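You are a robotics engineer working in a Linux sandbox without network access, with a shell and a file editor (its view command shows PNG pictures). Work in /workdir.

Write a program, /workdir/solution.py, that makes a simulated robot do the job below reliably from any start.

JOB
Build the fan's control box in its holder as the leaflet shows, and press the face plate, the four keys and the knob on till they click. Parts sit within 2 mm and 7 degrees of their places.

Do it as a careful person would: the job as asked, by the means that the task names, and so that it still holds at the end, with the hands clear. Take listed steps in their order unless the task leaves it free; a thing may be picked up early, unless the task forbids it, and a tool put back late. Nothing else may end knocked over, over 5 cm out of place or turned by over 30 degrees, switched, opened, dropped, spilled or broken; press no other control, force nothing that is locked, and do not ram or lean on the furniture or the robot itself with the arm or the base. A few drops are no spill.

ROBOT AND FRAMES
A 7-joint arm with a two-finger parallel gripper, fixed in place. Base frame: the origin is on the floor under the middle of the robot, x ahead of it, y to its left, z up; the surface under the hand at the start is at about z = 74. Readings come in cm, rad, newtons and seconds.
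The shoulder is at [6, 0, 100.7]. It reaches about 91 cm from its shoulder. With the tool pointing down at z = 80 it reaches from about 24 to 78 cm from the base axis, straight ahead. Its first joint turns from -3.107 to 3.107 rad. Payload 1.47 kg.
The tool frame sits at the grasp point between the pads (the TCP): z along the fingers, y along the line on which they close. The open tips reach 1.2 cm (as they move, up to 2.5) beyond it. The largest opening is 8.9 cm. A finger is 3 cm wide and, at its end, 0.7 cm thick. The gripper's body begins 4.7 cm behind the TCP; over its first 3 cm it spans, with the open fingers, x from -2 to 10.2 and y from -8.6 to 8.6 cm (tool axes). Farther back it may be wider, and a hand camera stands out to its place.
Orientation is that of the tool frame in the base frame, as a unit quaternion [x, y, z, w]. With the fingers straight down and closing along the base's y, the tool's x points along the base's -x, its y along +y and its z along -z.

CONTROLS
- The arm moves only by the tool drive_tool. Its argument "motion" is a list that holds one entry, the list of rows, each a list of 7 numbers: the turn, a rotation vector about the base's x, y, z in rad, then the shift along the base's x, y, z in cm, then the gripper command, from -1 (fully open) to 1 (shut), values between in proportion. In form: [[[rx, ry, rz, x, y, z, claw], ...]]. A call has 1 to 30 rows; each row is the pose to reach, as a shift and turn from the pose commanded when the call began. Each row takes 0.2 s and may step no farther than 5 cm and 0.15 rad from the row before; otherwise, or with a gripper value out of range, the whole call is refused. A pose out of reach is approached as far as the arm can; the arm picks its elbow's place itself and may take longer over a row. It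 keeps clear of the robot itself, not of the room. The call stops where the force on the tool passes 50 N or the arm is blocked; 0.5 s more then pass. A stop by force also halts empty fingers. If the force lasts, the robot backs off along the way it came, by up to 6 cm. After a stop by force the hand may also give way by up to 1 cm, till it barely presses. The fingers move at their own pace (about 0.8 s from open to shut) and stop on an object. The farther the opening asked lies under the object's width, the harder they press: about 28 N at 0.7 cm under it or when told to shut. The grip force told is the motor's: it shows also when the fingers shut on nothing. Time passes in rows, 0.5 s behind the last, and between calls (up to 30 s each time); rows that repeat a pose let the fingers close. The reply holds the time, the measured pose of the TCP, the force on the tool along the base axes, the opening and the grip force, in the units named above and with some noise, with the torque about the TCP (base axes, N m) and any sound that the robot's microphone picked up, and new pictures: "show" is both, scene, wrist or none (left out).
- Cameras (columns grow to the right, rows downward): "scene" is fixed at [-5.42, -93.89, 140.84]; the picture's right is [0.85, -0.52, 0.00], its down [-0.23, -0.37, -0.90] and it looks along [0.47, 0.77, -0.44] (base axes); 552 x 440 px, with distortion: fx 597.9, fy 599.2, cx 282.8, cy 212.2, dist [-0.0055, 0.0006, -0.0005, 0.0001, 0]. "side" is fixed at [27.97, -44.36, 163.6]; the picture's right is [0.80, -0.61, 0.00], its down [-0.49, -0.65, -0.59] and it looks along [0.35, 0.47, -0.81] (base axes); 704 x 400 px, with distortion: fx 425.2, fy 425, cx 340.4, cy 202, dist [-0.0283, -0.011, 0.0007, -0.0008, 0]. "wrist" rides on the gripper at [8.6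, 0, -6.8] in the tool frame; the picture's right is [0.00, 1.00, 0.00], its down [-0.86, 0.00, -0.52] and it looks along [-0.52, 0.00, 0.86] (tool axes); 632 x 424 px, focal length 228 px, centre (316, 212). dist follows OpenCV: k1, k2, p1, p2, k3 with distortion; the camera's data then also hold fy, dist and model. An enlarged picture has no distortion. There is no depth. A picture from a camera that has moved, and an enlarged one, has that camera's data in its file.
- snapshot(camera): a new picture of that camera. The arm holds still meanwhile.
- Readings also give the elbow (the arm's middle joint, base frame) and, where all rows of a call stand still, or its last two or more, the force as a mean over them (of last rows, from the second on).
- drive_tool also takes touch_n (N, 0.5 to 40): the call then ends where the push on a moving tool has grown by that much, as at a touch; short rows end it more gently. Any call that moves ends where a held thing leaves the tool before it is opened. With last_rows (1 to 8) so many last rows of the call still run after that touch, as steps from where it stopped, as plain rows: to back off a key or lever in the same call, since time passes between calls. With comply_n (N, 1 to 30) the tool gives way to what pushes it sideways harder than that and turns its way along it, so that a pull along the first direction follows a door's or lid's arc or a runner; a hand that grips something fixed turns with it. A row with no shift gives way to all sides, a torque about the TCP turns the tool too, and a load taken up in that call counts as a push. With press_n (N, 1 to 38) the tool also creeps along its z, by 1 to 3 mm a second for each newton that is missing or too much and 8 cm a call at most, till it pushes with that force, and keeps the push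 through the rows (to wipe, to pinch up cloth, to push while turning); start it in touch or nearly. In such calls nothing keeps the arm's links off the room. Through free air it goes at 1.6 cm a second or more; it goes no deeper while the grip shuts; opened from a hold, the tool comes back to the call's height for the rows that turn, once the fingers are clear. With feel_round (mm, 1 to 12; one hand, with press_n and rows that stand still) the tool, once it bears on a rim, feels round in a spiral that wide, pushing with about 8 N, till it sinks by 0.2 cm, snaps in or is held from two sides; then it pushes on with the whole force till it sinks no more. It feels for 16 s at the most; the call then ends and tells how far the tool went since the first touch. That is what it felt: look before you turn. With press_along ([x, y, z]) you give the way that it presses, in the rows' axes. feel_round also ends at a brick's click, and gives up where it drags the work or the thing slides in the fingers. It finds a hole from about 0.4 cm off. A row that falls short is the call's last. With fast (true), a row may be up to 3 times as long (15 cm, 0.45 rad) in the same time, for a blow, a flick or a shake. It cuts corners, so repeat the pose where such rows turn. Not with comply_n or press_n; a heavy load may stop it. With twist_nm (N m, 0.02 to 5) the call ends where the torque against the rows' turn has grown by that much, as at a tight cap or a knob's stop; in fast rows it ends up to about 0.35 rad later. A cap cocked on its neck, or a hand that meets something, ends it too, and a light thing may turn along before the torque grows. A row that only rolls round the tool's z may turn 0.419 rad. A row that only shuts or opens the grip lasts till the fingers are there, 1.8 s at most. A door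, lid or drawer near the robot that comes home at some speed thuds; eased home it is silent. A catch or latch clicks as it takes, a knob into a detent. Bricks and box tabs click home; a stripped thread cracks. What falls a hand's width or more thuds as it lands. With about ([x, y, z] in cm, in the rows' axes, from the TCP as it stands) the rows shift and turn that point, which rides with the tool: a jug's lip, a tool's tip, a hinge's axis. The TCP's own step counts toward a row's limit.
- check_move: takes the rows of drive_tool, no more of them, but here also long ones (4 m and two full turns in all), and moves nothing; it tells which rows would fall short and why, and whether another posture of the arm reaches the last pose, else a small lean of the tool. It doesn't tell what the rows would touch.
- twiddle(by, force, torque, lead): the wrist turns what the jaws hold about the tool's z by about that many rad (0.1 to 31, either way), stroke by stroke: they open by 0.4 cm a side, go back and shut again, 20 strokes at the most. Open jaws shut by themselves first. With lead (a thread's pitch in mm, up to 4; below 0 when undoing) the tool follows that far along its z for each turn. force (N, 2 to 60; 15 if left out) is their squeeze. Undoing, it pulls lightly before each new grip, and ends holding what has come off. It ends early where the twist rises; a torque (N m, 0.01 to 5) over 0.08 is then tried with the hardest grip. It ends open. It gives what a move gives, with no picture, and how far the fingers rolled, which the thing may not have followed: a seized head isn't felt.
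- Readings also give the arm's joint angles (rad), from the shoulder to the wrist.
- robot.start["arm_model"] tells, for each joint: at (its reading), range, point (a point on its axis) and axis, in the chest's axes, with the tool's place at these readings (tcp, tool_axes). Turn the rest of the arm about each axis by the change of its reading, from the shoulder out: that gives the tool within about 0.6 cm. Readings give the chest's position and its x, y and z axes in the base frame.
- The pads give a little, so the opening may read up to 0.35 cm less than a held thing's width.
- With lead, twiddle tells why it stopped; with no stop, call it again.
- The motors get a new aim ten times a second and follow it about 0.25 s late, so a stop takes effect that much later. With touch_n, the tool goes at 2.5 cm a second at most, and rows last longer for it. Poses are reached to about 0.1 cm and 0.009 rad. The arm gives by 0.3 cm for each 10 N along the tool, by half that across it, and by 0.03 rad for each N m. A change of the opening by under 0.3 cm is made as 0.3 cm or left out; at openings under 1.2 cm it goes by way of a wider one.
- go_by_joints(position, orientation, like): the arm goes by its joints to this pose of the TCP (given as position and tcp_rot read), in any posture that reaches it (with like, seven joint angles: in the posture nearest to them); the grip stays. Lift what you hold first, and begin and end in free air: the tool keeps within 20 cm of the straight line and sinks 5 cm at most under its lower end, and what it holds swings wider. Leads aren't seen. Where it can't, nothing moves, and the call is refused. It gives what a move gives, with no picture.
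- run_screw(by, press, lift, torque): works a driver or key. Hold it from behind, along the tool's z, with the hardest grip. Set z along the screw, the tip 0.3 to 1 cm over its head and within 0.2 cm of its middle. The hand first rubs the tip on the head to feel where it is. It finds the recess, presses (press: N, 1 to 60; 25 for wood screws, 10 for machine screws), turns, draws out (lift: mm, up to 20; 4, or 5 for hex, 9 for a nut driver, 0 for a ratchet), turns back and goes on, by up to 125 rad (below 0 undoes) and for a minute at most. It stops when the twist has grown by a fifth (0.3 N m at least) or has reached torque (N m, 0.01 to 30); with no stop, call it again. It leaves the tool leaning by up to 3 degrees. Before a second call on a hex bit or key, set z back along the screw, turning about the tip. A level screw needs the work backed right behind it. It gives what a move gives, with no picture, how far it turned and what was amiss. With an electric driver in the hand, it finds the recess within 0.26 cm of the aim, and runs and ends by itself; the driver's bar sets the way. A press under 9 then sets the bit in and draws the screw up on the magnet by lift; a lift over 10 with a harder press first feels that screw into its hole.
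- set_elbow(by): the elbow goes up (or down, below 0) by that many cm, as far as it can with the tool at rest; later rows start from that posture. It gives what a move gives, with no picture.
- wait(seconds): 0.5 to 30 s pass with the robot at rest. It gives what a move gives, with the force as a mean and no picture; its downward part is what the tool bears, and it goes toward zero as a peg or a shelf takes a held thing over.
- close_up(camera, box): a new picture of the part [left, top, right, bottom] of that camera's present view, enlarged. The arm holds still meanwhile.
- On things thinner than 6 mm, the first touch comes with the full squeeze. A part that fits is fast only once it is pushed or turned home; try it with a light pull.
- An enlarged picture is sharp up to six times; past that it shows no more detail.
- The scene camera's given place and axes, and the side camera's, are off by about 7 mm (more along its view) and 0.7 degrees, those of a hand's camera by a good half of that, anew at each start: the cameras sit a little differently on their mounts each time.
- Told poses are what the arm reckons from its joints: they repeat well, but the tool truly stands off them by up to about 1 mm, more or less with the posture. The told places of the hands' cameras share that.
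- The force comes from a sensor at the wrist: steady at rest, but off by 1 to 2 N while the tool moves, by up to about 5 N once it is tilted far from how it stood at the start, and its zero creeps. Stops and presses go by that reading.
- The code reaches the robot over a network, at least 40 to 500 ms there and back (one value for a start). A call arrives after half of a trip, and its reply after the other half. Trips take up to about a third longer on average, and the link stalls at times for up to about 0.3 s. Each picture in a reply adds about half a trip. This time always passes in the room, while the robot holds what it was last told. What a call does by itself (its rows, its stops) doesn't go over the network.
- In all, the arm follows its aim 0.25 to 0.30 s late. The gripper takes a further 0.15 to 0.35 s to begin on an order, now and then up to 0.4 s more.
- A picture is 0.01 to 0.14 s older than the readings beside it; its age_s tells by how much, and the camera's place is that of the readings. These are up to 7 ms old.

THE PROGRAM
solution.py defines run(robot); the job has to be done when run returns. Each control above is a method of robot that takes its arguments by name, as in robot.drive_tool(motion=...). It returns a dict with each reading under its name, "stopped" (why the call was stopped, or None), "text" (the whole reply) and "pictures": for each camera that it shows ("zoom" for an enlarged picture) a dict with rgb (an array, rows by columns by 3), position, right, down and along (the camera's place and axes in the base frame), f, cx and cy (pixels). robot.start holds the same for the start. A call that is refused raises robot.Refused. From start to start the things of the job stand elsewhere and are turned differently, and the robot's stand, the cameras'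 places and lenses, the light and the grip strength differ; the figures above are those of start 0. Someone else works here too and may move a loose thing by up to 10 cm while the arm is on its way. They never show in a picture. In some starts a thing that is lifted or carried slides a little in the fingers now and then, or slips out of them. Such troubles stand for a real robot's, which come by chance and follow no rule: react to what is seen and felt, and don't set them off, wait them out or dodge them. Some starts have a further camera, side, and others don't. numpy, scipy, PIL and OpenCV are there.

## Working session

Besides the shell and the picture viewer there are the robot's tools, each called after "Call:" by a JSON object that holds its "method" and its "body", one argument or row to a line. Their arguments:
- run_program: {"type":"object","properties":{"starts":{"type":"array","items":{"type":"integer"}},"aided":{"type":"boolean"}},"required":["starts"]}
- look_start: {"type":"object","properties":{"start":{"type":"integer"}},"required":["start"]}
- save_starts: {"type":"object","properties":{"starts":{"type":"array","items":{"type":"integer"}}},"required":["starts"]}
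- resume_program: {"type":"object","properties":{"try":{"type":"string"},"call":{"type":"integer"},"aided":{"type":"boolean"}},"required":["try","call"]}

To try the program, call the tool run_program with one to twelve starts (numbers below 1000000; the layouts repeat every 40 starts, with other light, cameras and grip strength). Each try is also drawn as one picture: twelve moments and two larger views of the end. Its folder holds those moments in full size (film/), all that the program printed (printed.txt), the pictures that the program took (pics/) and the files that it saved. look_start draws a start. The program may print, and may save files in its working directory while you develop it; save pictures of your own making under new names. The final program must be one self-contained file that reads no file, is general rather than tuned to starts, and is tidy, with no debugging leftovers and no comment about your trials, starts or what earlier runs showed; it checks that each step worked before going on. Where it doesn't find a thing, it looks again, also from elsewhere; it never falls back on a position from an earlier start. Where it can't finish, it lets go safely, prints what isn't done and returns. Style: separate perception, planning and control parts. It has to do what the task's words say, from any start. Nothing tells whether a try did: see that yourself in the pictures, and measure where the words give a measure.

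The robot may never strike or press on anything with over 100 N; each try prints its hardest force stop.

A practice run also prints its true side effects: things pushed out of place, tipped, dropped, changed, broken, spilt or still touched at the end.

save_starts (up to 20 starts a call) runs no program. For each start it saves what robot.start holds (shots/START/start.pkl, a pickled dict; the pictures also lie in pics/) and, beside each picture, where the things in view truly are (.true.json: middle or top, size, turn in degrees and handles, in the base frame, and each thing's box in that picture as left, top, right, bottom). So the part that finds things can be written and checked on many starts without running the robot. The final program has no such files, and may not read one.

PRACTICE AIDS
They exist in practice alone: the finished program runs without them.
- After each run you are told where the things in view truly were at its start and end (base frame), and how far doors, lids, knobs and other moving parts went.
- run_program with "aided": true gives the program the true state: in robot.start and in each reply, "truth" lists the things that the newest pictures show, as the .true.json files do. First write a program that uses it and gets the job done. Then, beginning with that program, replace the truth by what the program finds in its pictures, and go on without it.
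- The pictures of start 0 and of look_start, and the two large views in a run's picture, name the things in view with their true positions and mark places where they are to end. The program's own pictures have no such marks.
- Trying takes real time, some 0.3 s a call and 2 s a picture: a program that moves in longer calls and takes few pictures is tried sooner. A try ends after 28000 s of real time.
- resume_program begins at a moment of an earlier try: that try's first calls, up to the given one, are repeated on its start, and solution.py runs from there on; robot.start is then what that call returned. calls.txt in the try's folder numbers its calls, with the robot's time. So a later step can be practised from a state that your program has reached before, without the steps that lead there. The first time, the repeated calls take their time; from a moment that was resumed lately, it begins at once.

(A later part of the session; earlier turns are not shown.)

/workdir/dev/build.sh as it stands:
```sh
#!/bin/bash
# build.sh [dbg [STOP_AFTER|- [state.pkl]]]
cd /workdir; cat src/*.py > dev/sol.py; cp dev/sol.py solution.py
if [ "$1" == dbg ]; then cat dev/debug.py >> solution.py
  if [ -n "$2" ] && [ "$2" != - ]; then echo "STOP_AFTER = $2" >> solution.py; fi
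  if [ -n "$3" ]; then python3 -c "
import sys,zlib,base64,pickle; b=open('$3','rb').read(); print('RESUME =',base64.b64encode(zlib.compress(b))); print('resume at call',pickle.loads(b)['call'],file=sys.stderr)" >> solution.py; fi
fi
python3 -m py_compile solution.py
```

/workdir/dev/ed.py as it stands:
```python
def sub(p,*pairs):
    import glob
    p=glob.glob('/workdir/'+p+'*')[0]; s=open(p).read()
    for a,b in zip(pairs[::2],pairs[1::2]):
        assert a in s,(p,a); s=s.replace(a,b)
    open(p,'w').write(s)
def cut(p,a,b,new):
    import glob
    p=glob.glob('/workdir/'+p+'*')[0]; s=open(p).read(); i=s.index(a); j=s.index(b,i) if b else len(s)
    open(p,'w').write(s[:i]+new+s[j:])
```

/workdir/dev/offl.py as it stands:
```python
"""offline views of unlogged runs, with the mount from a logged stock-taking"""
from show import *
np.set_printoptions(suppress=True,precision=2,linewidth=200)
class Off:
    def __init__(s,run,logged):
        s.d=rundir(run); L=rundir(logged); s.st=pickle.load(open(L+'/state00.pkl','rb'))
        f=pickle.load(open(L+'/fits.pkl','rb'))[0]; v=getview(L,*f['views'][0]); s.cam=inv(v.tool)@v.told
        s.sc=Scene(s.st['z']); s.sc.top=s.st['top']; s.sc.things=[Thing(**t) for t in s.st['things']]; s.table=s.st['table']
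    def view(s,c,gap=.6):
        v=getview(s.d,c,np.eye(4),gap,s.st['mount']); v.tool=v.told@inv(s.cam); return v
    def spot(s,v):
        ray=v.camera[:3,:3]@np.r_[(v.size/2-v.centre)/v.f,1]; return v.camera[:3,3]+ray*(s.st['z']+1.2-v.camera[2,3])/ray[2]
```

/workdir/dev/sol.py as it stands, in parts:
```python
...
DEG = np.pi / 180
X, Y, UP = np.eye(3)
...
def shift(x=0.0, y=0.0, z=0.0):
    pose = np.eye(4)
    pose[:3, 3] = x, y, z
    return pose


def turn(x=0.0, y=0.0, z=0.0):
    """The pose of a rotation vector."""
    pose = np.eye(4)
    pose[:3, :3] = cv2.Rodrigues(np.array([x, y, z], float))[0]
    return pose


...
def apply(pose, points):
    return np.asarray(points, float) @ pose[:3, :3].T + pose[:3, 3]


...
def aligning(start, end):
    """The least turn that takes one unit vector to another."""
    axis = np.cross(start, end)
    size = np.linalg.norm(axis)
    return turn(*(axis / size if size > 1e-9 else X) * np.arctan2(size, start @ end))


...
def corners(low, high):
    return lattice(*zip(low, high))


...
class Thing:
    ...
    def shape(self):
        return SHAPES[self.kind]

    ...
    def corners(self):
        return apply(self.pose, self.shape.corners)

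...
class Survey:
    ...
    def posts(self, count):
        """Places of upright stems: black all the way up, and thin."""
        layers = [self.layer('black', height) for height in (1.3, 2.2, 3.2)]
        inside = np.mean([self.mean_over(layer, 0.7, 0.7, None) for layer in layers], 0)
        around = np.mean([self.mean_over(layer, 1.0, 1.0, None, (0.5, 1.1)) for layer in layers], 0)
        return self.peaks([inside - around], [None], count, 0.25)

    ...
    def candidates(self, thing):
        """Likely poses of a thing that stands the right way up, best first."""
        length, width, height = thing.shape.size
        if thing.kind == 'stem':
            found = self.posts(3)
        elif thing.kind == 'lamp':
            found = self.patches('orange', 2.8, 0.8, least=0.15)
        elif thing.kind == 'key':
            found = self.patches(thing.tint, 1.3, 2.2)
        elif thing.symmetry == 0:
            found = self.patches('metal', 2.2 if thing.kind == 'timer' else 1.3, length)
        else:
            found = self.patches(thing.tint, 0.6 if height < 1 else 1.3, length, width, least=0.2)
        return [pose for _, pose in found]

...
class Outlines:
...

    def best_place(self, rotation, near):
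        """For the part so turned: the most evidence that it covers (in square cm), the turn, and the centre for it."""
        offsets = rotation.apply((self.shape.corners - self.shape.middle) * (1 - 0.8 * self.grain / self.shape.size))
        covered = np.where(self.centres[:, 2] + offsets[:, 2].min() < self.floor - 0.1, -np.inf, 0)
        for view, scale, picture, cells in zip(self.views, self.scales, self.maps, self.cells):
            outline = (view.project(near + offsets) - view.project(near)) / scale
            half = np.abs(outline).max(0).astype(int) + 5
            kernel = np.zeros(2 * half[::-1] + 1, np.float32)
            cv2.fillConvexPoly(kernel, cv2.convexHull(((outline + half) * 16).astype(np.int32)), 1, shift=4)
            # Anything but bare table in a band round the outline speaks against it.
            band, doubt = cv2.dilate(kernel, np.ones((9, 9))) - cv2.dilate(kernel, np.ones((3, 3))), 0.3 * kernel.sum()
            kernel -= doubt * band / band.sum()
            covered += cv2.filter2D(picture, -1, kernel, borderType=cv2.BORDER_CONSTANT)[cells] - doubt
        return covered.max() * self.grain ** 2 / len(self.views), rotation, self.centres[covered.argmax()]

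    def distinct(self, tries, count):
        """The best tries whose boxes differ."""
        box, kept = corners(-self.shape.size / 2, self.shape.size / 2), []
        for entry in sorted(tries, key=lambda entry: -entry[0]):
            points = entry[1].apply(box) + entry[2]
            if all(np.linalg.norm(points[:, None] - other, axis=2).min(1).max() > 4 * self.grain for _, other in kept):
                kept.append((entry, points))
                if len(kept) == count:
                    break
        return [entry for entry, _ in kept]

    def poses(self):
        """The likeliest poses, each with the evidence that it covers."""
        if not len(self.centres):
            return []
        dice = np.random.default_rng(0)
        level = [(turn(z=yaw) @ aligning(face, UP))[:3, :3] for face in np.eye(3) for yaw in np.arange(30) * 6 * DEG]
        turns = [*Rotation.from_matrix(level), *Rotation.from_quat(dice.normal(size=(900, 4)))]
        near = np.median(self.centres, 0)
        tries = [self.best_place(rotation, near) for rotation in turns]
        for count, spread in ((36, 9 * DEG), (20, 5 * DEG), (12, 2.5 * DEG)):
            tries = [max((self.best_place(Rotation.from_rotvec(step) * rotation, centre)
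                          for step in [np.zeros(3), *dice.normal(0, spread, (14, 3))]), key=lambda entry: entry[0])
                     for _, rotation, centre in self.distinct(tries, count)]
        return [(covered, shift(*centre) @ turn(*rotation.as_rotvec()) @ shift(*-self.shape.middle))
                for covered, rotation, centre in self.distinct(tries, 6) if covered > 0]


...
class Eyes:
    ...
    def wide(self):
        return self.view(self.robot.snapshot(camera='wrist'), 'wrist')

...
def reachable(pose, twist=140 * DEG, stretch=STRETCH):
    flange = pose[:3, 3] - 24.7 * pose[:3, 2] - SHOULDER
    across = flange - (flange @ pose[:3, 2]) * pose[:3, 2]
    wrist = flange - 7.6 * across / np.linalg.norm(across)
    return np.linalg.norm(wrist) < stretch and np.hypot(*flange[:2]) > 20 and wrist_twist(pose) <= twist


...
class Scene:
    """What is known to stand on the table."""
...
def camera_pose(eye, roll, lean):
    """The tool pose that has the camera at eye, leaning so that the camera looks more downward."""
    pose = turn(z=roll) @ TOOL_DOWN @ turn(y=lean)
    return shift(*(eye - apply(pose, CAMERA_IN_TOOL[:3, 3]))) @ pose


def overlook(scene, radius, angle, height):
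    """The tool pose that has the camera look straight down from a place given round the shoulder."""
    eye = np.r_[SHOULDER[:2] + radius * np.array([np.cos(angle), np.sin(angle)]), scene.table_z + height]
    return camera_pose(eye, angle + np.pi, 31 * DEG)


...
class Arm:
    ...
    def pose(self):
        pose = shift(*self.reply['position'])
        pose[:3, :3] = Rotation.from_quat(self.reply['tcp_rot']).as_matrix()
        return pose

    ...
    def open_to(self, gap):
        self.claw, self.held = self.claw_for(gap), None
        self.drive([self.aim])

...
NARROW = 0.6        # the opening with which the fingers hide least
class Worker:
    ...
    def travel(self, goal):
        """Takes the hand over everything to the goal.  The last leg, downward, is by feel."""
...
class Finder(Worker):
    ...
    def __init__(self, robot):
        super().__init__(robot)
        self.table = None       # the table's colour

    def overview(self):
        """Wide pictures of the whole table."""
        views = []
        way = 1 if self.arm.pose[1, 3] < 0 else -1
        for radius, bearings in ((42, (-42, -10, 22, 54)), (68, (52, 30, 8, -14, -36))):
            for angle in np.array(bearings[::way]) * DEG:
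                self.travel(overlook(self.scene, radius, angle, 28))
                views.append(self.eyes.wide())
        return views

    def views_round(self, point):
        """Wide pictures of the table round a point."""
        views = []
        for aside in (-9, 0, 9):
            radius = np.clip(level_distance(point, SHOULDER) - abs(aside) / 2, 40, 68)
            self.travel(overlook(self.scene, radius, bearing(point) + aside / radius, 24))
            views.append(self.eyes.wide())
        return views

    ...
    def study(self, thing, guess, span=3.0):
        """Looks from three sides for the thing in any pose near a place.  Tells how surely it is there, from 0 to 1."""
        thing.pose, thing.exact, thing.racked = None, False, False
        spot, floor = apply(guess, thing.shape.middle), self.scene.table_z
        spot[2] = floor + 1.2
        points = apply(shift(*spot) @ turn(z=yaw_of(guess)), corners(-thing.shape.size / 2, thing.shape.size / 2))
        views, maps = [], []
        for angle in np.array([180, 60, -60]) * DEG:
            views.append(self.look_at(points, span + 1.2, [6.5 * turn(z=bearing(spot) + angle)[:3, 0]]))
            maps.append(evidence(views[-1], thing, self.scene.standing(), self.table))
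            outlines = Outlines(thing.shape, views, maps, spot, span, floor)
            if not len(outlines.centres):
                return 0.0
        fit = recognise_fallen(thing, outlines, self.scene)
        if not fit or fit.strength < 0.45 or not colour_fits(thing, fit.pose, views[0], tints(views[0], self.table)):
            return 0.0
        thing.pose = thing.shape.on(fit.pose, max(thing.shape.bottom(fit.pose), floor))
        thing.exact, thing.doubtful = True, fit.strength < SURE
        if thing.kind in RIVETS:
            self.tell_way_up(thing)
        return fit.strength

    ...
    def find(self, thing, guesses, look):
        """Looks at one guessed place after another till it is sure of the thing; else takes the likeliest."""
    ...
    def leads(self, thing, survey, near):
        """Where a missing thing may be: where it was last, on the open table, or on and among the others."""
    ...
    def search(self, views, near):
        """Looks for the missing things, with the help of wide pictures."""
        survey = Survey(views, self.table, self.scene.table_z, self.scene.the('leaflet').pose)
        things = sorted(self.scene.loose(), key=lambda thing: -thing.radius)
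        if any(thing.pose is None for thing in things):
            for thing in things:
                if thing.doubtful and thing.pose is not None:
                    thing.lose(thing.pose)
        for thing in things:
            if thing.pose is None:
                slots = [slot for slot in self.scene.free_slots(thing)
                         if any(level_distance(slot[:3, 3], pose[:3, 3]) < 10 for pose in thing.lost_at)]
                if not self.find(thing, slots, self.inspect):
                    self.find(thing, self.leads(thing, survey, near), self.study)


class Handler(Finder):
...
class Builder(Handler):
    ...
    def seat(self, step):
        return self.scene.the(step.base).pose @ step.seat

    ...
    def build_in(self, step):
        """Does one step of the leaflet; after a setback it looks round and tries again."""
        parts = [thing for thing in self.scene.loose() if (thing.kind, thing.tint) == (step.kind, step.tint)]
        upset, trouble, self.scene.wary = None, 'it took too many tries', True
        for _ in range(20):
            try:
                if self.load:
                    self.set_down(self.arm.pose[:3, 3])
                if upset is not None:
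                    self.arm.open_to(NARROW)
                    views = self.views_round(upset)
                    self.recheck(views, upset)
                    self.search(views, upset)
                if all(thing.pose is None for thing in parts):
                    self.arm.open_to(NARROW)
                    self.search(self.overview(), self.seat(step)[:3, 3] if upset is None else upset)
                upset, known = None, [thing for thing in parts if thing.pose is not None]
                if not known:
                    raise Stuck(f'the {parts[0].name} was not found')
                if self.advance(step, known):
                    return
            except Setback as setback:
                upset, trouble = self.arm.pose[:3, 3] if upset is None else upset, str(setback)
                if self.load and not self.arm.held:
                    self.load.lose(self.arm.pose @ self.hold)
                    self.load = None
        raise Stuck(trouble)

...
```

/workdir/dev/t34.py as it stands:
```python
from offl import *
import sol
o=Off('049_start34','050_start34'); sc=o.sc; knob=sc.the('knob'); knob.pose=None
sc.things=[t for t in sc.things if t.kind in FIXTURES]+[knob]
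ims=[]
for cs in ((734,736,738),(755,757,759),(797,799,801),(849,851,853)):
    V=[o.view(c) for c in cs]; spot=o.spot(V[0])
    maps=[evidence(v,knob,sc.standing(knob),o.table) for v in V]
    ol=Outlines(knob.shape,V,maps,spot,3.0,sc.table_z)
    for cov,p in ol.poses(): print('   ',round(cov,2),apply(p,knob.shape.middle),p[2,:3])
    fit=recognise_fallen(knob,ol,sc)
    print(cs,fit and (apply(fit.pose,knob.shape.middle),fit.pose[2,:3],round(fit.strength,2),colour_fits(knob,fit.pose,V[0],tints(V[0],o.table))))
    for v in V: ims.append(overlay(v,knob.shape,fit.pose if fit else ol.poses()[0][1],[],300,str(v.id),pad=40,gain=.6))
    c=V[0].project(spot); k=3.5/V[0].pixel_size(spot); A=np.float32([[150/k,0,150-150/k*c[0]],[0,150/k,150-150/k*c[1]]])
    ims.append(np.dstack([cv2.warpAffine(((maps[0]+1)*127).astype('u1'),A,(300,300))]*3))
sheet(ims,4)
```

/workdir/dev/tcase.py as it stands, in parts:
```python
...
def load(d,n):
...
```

View /workdir/v/m.png

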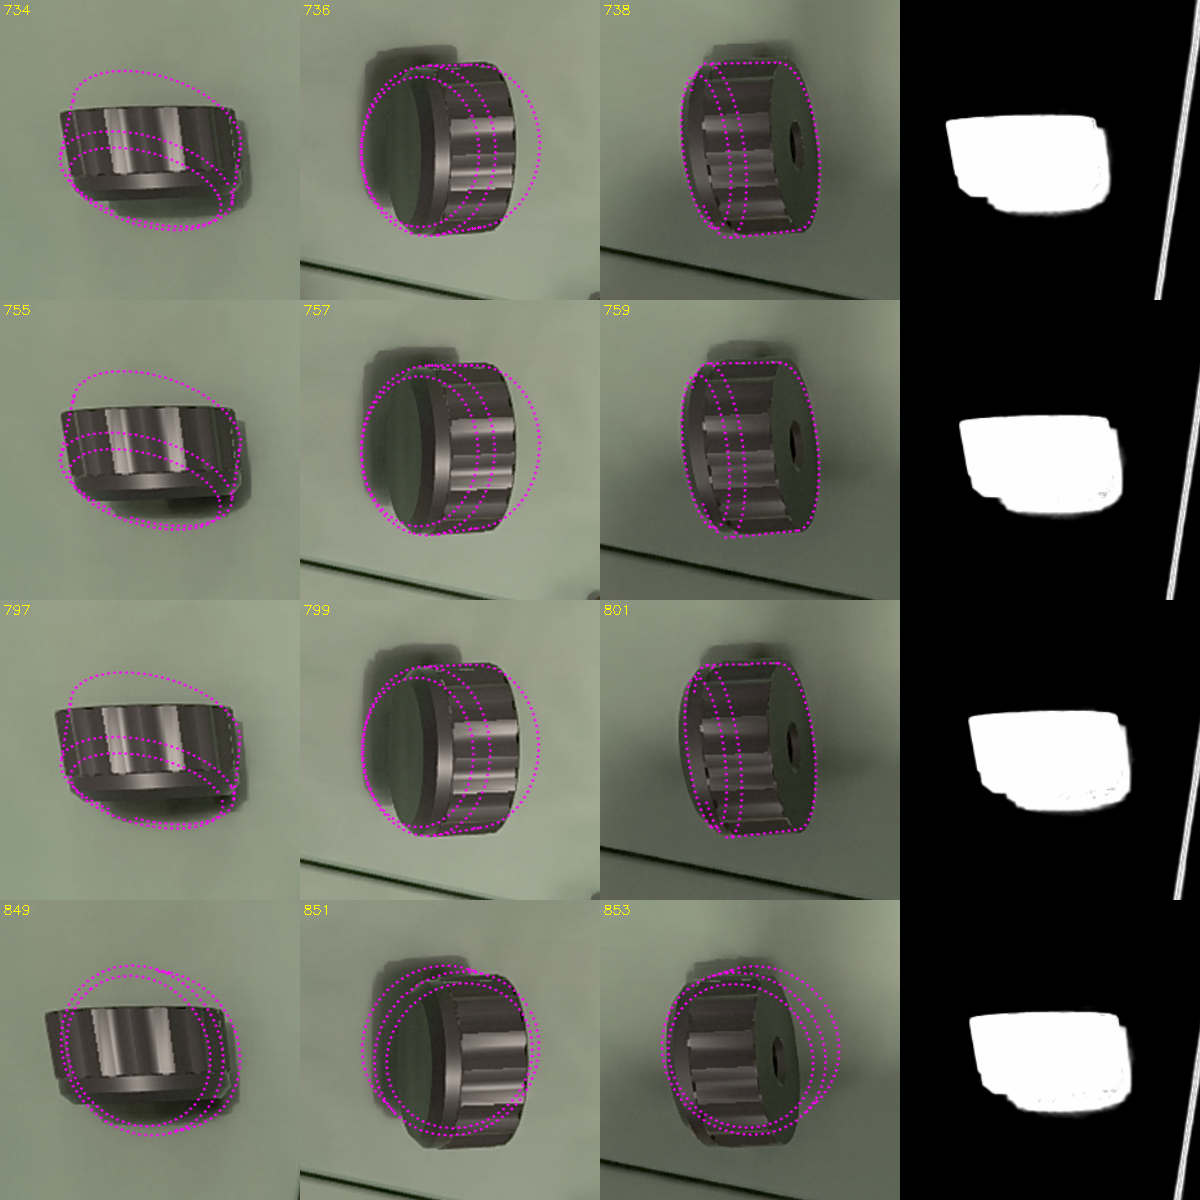

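```bash
cd /workdir; grep -n "stem" runs/050_start31/log.txt | cut -c1-130 | head -40; cat dev/treg.py; nproc; free -g | head -2; python3 - <<'E'
import json,glob,numpy as np
R=[]
for s in range(30):
    seen={}
    for f in glob.glob(f'shots/{s}/**/*.true.json',recursive=True):
        d=json.load(open(f)); d=d['things'] if isinstance(d,dict) else d
        for t in d: seen[(t['name'],tuple(t['centre']))]=t
    for (n,c) in seen: R.append((round(np.hypot(c[0]-6,c[1])),round(np.degrees(np.arctan2(c[1],c[0]-6))),n.split()[-1],s))
print(sorted(R)[:25]); print(sorted(R,key=lambda r:r[1])[:6],sorted(R,key=lambda r:r[1])[-6:]); print(sorted(R)[-8:])
E
```

```text
68:[64] find stem  
69:[64] inspect stem (44.000,-33.000,74.022|0.00)
70:[66]   fit#214 recognise stem (44.095,-33.091,74.022|44.87) s1.00/1.00
73:[66] find stem  
74:[66] inspect stem (39.000,-13.250,74.022|0.00)
75:[68]   fit#217 recognise stem (38.910,-13.506,74.022|60.72) s1.00/1.00
78:[68] find stem  
79:[68] inspect stem (63.750,-16.000,74.022|0.00)
80:[70]   fit#222 recognise stem (63.704,-16.035,74.022|52.72) s1.00/1.00
83:[70] find stem  
84:[70] inspect stem (86.000,26.750,74.022|0.00)
87:[72] inspect stem (82.750,26.500,74.022|0.00)
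88:[74]   fit#229 recognise stem (82.871,25.657,74.022|-0.48) s0.49/0.36
89:[74] study stem (82.871,25.657,74.022|-0.48) 1.5
93:[80] inspect stem (34.250,-12.000,74.022|0.00)
94:[82]   fit#233 recognise stem (33.723,-10.806,74.022|58.16) s0.70/0.69
"""treg.py RUNPREFIX... : rerun the general finder on all saved studies; prints those that differ from the old result/truth"""
from show import *
import os,re,glob,multiprocessing as mp
cv2.setNumThreads(1)
np.set_printoptions(suppress=True,precision=2,linewidth=200)
def cases(d):
    F=pickle.load(open(d+'/fits.pkl','rb')); info={v[0]:v for f in F for v in f['views']}; k=None; out=[]
    for l in open(d+'/log.txt'):
        if m:=re.search(r'STATE (\d+)',l): k=int(m[1])
        if m:=re.search(r'\] study ([a-z ]+) \(',l): name=m[1]
        m=re.search(r'fit#(\d+) fallen ([a-z ]+) c\[(.*?)\] up\[(.*?)\] s([\d.]+)(?: true\[(.*?)\])?',l)
        if m and k is not None:
            c=np.array(m[3].split(),float); t=c+np.array(m[6].split(),float) if m[6] else None
            out.append((d,k,m[2],F[int(m[1])]['views'],c,np.array(m[4].split(),float),float(m[5]),t,m[1]))
    return out
def one(a):
    d,k,name,views,c,up,s,t,n=a; st=pickle.load(open(f'{d}/state{k:02d}.pkl','rb'))
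    sc=Scene(st['z']); sc.things=[Thing(**t) for t in st['things']]
    V=[getview(d,*v) for v in views]
    ray=V[0].camera[:3,:3]@np.r_[(V[0].size/2-V[0].centre)/V[0].f,1]; spot=V[0].camera[:3,3]+ray*(st['z']+1.2-V[0].camera[2,3])/ray[2]
    cs=[x for x in sc.things if x.name==name and not x.built_in]
    if not cs: return
    thing=min(cs,key=lambda t: np.linalg.norm(t.centre-spot) if t.pose is not None else 0); thing.pose=None; thing.racked=False
    for o in cs:
        if o.pose is not None and np.linalg.norm(o.centre-c)<1: o.pose=None
    maps=[evidence(v,thing,sc.standing(thing),st['table']) for v in V]
    o=Outlines(thing.shape,V,maps,spot,3.0,st['z']); fit=recognise_fallen(thing,o,sc)
    ok=fit and fit.strength>=.45 and colour_fits(thing,fit.pose,V[0],tints(V[0],st['table']))
    c2=apply(fit.pose,thing.shape.middle) if fit else np.zeros(3); up2=fit.pose[2,:3] if fit else np.zeros(3)
    same=ok and np.linalg.norm(c2-c)<.3 and (name in('stem','bar') or abs(up2[2]-up[2])<.3)
    if same and s>=.45 or not ok and s<.45 and (t is None or np.linalg.norm(t-spot)>3.5): return ''
    return f"{d.split('/')[-1]} #{n} v{views[0][0]} {name} old {c} up{up} s{s} | new {np.round(c2,1)} up{up2} s{fit.strength if fit else 0:.2f} ok={bool(ok)} | true {t}"
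if __name__=='__main__':
    A=[c for p in sys.argv[1:] for d in sorted(glob.glob(f'/workdir/runs/{p}*')) for c in cases(d)]
    seen=[]; B=[]
    for a in A:
        if not any(a[0]==b[0] and a[2]==b[2] and np.linalg.norm(a[4]-b[4])<.3 for b in B): B.append(a)
    with mp.Pool(int(os.environ.get('J',4))) as p: R=p.map(one,B,1)
    print(len(B),'cases',sum(r=='' for r in R),'same'); print('\n'.join(r for r in R if r))
2
               total        used        free      shared  buff/cache   available
Mem:               3           0           3           0           0           3
[(32, -22, 'stem', 10), (32, -20, 'stem', 17), (32, -5, 'case', 26), (33, 12, 'key', 20), (34, -12, 'key', 7), (34, 8, 'stem', 15), (35, -10, 'key', 21), (35, -8, 'key', 12), (35, -8, 'timer', 24), (35, 5, 'timer', 2), (36, -5, 'key', 28), (36, 8, 'stem', 3), (36, 29, 'case', 3), (37, -16, 'key', 19), (37, -14, 'stem', 9), (37, -11, 'key', 1), (37, 11, 'timer', 28), (37, 43, 'case', 17), (38, -18, 'stem', 27), (38, -7, 'lamp', 18), (38, 0, 'case', 10), (38, 3, 'timer', 0), (38, 32, 'stem', 20), (39, -28, 'stem', 8), (39, -15, 'stem', 29)]
[(58, -55, 'stem', 25), (40, -46, 'key', 26), (48, -45, 'key', 18), (51, -43, 'stem', 25), (58, -42, 'stem', 4), (71, -42, 'rail', 25)] [(40, 45, 'case', 15), (81, 46, 'plate', 12), (68, 47, 'plate', 15), (64, 48, 'case', 20), (57, 50, 'case', 16), (56, 59, 'case', 12)]
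[(80, 29, 'plate', 23), (81, -35, 'key', 27), (81, -32, 'stem', 6), (81, 46, 'plate', 12), (83, -28, 'key', 26), (85, -12, 'stem', 7), (85, -12, 'stem', 14), (86, -23, 'lamp', 21)]
```

```bash
cd /workdir/dev; python3 - <<'E'
from ed import *
sub('src/35_','''    def best_place(self, rotation, near):
        """For the part so turned: the most evidence that it covers (in square cm), the turn, and the centre for it."""
        offsets = rotation.apply((self.shape.corners - self.shape.middle) * (1 - 0.8 * self.grain / self.shape.size))
        covered = np.where(self.centres[:, 2] + offsets[:, 2].min() < self.floor - 0.1, -np.inf, 0)
''','''    def best_place(self, rotation, near, highest=np.inf):
        """For the part so turned and at most so high over the table: the most evidence that it covers (in square
        cm), the turn, and the centre for it."""
        offsets = rotation.apply((self.shape.corners - self.shape.middle) * (1 - 0.8 * self.grain / self.shape.size))
        heights = self.centres[:, 2] + offsets[:, 2].min() - self.floor
        covered = np.where((heights < -0.1) | (heights > highest), -np.inf, 0)
''','''        """The best tries whose boxes differ."""
        box, kept = corners(-self.shape.size / 2, self.shape.size / 2), []
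''','''        """The best tries that differ in the room they take up."""
        half = self.shape.size / 2
        box, kept = self.shape.corners - self.shape.middle if self.shape.cylinders else corners(-half, half), []
''','''        level = [(turn(z=yaw) @ aligning(face, UP))[:3, :3] for face in np.eye(3) for yaw in np.arange(30) * 6 * DEG]
        turns = [*Rotation.from_matrix(level), *Rotation.from_quat(dice.normal(size=(900, 4)))]
        near = np.median(self.centres, 0)
        tries = [self.best_place(rotation, near) for rotation in turns]
''','''        level = [[Rotation.from_matrix((turn(z=yaw) @ aligning(face, UP))[:3, :3]) for yaw in np.arange(30) * 6 * DEG]
                 for face in np.eye(3)]
        near = np.median(self.centres, 0)
        turns = [*sum(level, []), *Rotation.from_quat(dice.normal(size=(900, 4)))]
        tries = [self.best_place(rotation, near) for rotation in turns]
''','''        return [(covered, shift(*centre) @ turn(*rotation.as_rotvec()) @ shift(*-self.shape.middle))
                for covered, rotation, centre in self.distinct(tries, 6) if covered > 0]
''','''        # A shadow can make a tilted pose cover more than the true one, so each way of lying flat gets its chance.
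        tries = self.distinct(tries, 6)
        for turns in level:
            tries += self.distinct([self.best_place(rotation, near, 0.25) for rotation in turns], 1)
        return [(covered, shift(*centre) @ turn(*rotation.as_rotvec()) @ shift(*-self.shape.middle))
                for covered, rotation, centre in self.distinct(tries, 9) if covered > 0]
''')
sub('src/30_','self.posts(3)','self.posts(5)')
sub('src/40_','''def overlook(scene, radius, angle, height):
    """The tool pose that has the camera look straight down from a place given round the shoulder."""''','''def overlook(scene, radius, angle, height, twist=0.0):
    """The tool pose that has the camera look straight down from a place given round the shoulder."""''',
'camera_pose(eye, angle + np.pi, 31 * DEG)','camera_pose(eye, angle + np.pi + twist, 31 * DEG)')
cut('src/60_',"        self.table = None ","    def views_round",'''        self.table = None       # the table's colour
        self.in_vain = 0        # how many searches have failed; each moves the viewpoints of the next

    def overview(self):
        """Wide pictures of the whole table.  Close to the robot the hand is turned aside, or it would hide too much."""
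        views = []
        way, aside = 1 if self.arm.pose[1, 3] > 0 else -1, (0, 1, -1)[self.in_vain % 3]
        rings = (34, 90, (32, -2, -36)), (44, 0, (-42, -10, 22, 54)), (68, 0, (52, 30, 8, -14, -36))
        for radius, twist, bearings in rings:
            for angle in bearings[::way]:
                self.travel(overlook(self.scene, radius + 3 * aside, (angle + 11 * aside) * DEG, 28, twist * DEG))
                views.append(self.eyes.wide())
        return views

''')
sub('src/60_',"for angle in np.array([180, 60, -60]) * DEG:","for angle in (np.array([180, 60, -60]) + 40 * (self.in_vain % 3)) * DEG:",
'''                    self.find(thing, self.leads(thing, survey, near), self.study)
''','''                    self.find(thing, self.leads(thing, survey, near), self.study)
        self.in_vain += any(thing.pose is None for thing in things)
''','''                if all(thing.pose is None for thing in parts):
                    self.arm.open_to(NARROW)
                    self.search(self.overview(), self.seat(step)[:3, 3] if upset is None else upset)
''','''                for _ in range(3):
                    if all(thing.pose is None for thing in parts):
                        self.arm.open_to(NARROW)
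                        self.search(self.overview(), self.seat(step)[:3, 3] if upset is None else upset)
''')
E
cd ..; dev/build.sh; awk 'length>120' solution.py; cd dev; python3 t34.py; python3 - <<'E'
from sol import *
sc=Scene(74)
for aside in (0,1,-1):
  for r,tw,bs in ((34, 90, (32, -2, -36)), (44, 0, (-42, -10, 22, 54)), (68, 0, (52, 30, 8, -14, -36))):
    P=[overlook(sc,r+3*aside,(a+11*aside)*DEG,28,tw*DEG) for a in bs]
    print(aside,r,[bool(reachable(p)) for p in P],P[0][:3,3].round(1),P[0][:3,2].round(2))
E
```

```text
    5.97 [67.94 13.43 75.31] [-0.42 -0.63 -0.65]
    5.93 [68.04 13.53 75.5 ] [0.3  0.76 0.57]
    5.81 [67.94 13.53 75.4 ] [-0.33  0.65  0.69]
    5.76 [67.85 13.53 75.5 ] [-0.54 -0.7   0.47]
    5.7 [67.94 13.43 75.21] [-0.46 -0.39 -0.79]
    5.68 [68.04 13.53 74.83] [-0.16 -0.02 -0.99]
    5.59 [68.04 13.43 74.83] [0. 0. 1.]
    5.45 [67.94 13.34 75.4 ] [ 1.  0. -0.]
(734, 736, 738) (array([67.92, 13.42, 75.46]), array([-0.,  1.,  0.]), np.float64(0.56), np.True_)
    6.0 [67.96 13.49 75.4 ] [-0.3  -0.77 -0.57]
    5.98 [67.96 13.49 75.5 ] [-0.76 -0.3   0.58]
    5.84 [67.96 13.4  75.4 ] [ 0.3  -0.71 -0.64]
    5.76 [68.05 13.49 74.83] [ 0.15 -0.16 -0.98]
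    5.71 [67.96 13.49 74.92] [ 0.01  0.16 -0.99]
    5.7 [68.05 13.49 74.83] [0. 0. 1.]
    5.7 [67.96 13.49 75.02] [ 0.12 -0.09  0.99]
    5.51 [68.05 13.3  75.4 ] [ 1.  0. -0.]
(755, 757, 759) (array([67.93, 13.42, 75.49]), array([-0.,  1.,  0.]), np.float64(0.59), np.True_)
    5.98 [67.95 13.43 75.4 ] [-0.49 -0.66 -0.57]
    5.96 [67.95 13.52 75.5 ] [-0.81 -0.22  0.55]
    5.76 [67.95 13.43 75.12] [-0.01  0.13  0.99]
    5.72 [68.05 13.43 75.4 ] [0.71 0.02 0.71]
    5.72 [68.05 13.43 74.92] [-0.07  0.11 -0.99]
    5.7 [67.95 13.43 75.02] [ 0.26 -0.02  0.97]
    5.65 [68.05 13.43 74.83] [0. 0. 1.]
    5.43 [67.95 13.33 75.5 ] [ 1.  0. -0.]
(797, 799, 801) (array([67.94, 13.43, 75.47]), array([-0.,  1.,  0.]), np.float64(0.56), np.True_)
    5.93 [67.97 13.41 75.4 ] [-0.12 -0.82 -0.56]
    5.89 [67.97 13.51 75.5 ] [0.6  0.56 0.58]
    5.75 [67.97 13.41 75.02] [0.15 0.04 0.99]
    5.71 [68.06 13.41 74.83] [0. 0. 1.]
    5.69 [67.97 13.51 74.83] [-0.04 -0.2  -0.98]
    5.68 [67.97 13.41 75.12] [0.17 0.26 0.95]
    5.67 [68.06 13.41 74.92] [ 0.15  0.2  -0.97]
    5.4 [68.06 13.32 75.4 ] [ 1.  0. -0.]
(849, 851, 853) (array([67.92, 13.43, 75.46]), array([-0.,  1.,  0.]), np.float64(0.55), np.True_)
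0 34 [True, True, True] [36.9 14.7 91.8] [-0.27  0.44 -0.86]
0 44 [True, True, True, True] [ 35.8 -26.8  91.8] [ 0.38 -0.34 -0.86]
0 68 [True, True, True, True, True] [45.4 50.5 91.8] [ 0.32  0.41 -0.86]
1 34 [True, True, True] [35.7 22.4 91.8] [-0.35  0.38 -0.86]
1 44 [True, True, True, True] [ 42.9 -22.2  91.8] [ 0.44 -0.27 -0.86]
1 68 [True, True, True, True, True] [36.4 59.8 91.8] [ 0.23  0.46 -0.86]
-1 34 [True, True, True] [36.4  7.4 91.8] [-0.18  0.48 -0.86]
-1 44 [True, True, True, True] [ 28.3 -29.6  91.8] [ 0.31 -0.41 -0.86]
-1 68 [True, True, True, True, True] [52.1 40.1 91.8] [ 0.39  0.34 -0.86]
```

View /workdir/v/m.png

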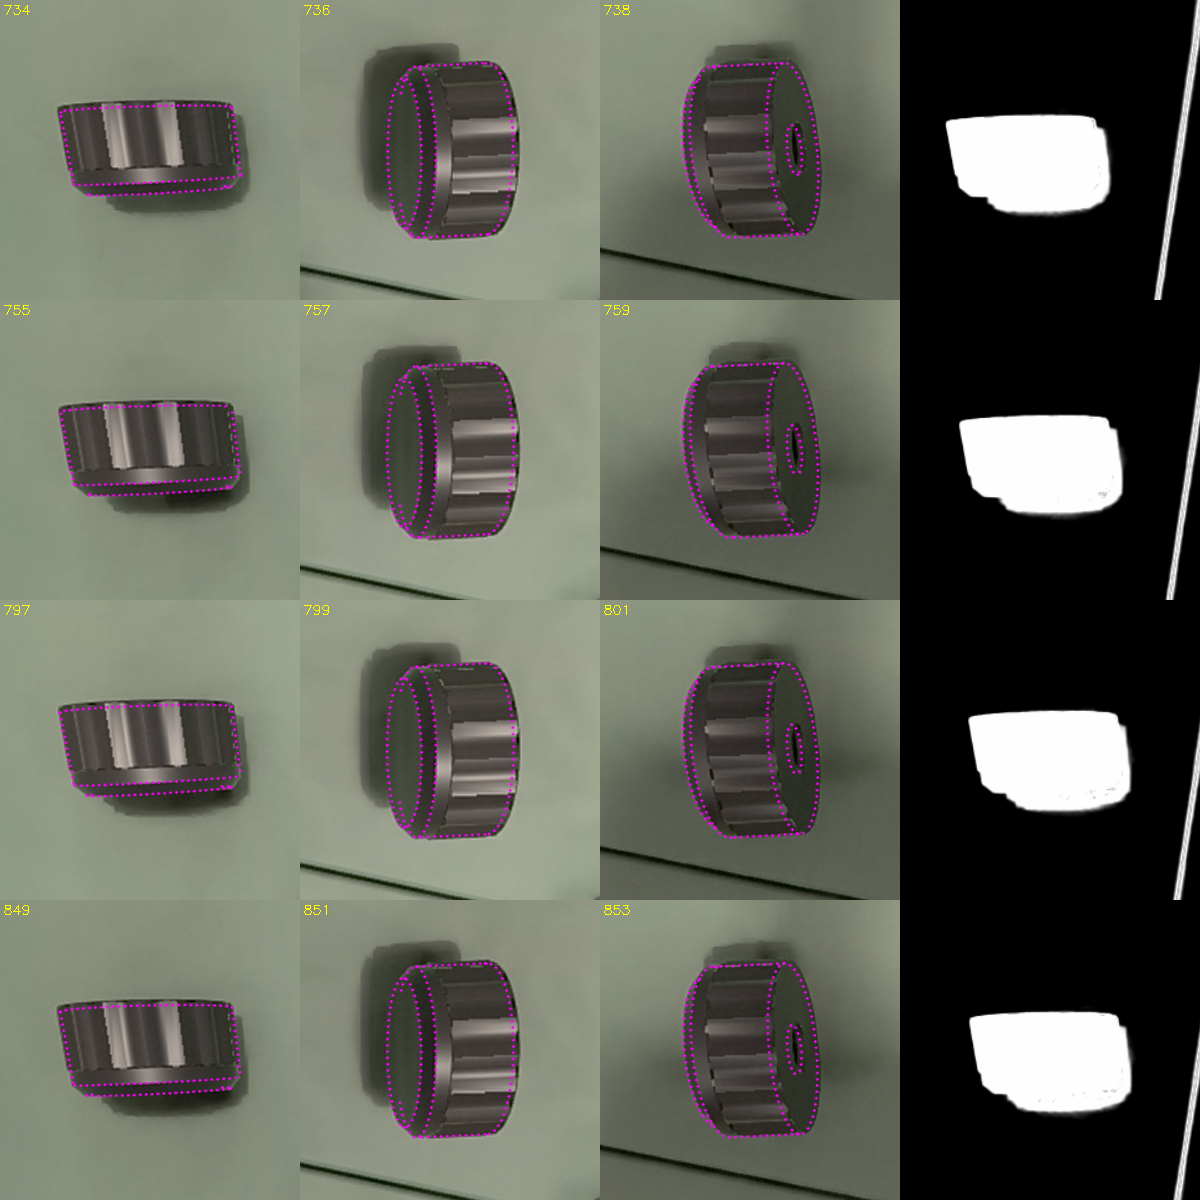

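```bash
cd /workdir/dev; ls -d ../runs/0[34]* | sed 's/.*runs.//; s/_.*//' | uniq | tr '\n' ' '; J=2 timeout 560 python3 treg.py 046 047 048 2>&1 | cut -c1-230
```

```text
030 031 032 033 034 035 036 037 038 039 040 042 043 044 045 046 047 048 049 55 cases 50 same
046_start101 #719 v330 bar old [ 48.4 -11.7  74.2] up[-0.  0.  1.] s0.88 | new [ 48.  -10.5  74.2] up[ 0. -0.  1.] s0.60 ok=True | true [ 49.4 -12.4  75.4]
046_start55 #576 v407 rail old [58.7 -6.3 75.9] up[ 0.03 -0.17 -0.98] s0.8 | new [58.7 -6.2 76.1] up[0.09 0.18 0.98] s0.87 ok=True | true [58.7 -6.3 75.9]
046_start68 #365 v260 bar old [64.8 -4.3 74.4] up[-0.  0.  1.] s0.85 | new [65.1 -2.7 74.4] up[-0.  0.  1.] s0.41 ok=False | true [64.8 -4.3 74.2]
048_start50 #988 v519 rail old [ 64.3 -30.5  76.2] up[ 0. -0.  1.] s0.83 | new [ 64.3 -30.5  76.2] up[-0.  0. -1.] s0.87 ok=True | true [ 64.3 -30.5  76.2]
048_start68 #435 v319 contact old [47.5  5.7 75.2] up[ 0. -0. -1.] s0.81 | new [47.5  5.7 75.2] up[-0. -0.  1.] s0.84 ok=True | true [47.5  5.7 75.1]
```

```bash
cd /workdir && ls runs | tail -60 && cat dev/build.sh && wc -l src/*.py solution.py
```

```text
031_start14
031_start16
031_start18
031_start7
031_start9
032_start9
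033_start41
033_start42
033_start43
033_start48
033_start51
033_start53
034_start42
035_start42
036_start42
037_start44
037_start45
037_start46
037_start47
037_start49
037_start50
038_start52
038_start54
038_start55
038_start56
038_start57
038_start58
039_start20
039_start21
039_start22
039_start23
039_start24
040_start25
040_start26
040_start27
040_start28
040_start29
042_start21
042_start28
043_start28
044_start28
045_start28
046_start101
046_start21
046_start55
046_start61
046_start68
047_start21
048_start43
048_start50
048_start55
048_start66
048_start68
049_start30
049_start31
049_start32
049_start33
049_start34
050_start31
050_start34
#!/bin/bash
# build.sh [dbg [STOP_AFTER|- [state.pkl]]]
cd /workdir; cat src/*.py > dev/sol.py; cp dev/sol.py solution.py
if [ "$1" == dbg ]; then cat dev/debug.py >> solution.py
  if [ -n "$2" ] && [ "$2" != - ]; then echo "STOP_AFTER = $2" >> solution.py; fi
  if [ -n "$3" ]; then python3 -c "
import sys,zlib,base64,pickle; b=open('$3','rb').read(); print('RESUME =',base64.b64encode(zlib.compress(b))); print('resume at call',pickle.loads(b)['call'],file=sys.stderr)" >> solution.py; fi
fi
python3 -m py_compile solution.py
   545 src/10_geometry.py
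   288 src/20_fitting.py
   229 src/30_survey.py
   301 src/35_recognising.py
   516 src/40_planning.py
    94 src/50_control.py
   573 src/60_job.py
  2546 solution.py
  5092 total
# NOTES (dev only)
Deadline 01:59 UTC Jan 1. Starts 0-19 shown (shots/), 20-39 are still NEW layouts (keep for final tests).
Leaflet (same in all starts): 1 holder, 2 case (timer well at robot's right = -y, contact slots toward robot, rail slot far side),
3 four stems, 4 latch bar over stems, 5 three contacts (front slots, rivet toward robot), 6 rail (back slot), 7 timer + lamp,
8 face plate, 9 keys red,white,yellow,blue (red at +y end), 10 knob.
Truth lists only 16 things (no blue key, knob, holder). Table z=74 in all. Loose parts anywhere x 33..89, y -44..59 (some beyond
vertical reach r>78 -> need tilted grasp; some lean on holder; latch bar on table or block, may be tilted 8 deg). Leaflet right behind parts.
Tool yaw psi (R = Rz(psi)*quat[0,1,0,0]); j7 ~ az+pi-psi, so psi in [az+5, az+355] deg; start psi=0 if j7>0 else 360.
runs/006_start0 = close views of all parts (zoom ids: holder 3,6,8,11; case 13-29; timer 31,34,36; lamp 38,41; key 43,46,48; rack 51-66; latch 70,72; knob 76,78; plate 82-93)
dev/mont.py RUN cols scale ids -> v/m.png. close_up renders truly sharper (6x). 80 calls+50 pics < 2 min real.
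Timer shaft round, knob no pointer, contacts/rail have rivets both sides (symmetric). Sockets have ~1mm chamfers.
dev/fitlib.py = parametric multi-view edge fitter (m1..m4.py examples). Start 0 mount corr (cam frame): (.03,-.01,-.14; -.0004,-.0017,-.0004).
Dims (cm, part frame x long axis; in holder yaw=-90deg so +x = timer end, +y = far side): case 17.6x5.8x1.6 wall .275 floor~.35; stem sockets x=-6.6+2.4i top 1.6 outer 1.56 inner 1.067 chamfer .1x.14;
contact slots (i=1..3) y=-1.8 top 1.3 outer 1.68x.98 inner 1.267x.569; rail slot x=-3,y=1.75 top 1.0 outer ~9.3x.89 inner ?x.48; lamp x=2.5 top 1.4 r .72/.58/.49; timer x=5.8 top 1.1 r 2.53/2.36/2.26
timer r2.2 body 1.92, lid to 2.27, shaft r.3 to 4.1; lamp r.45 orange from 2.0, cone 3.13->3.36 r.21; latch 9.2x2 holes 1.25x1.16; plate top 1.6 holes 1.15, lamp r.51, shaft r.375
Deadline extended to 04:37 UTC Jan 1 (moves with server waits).
```

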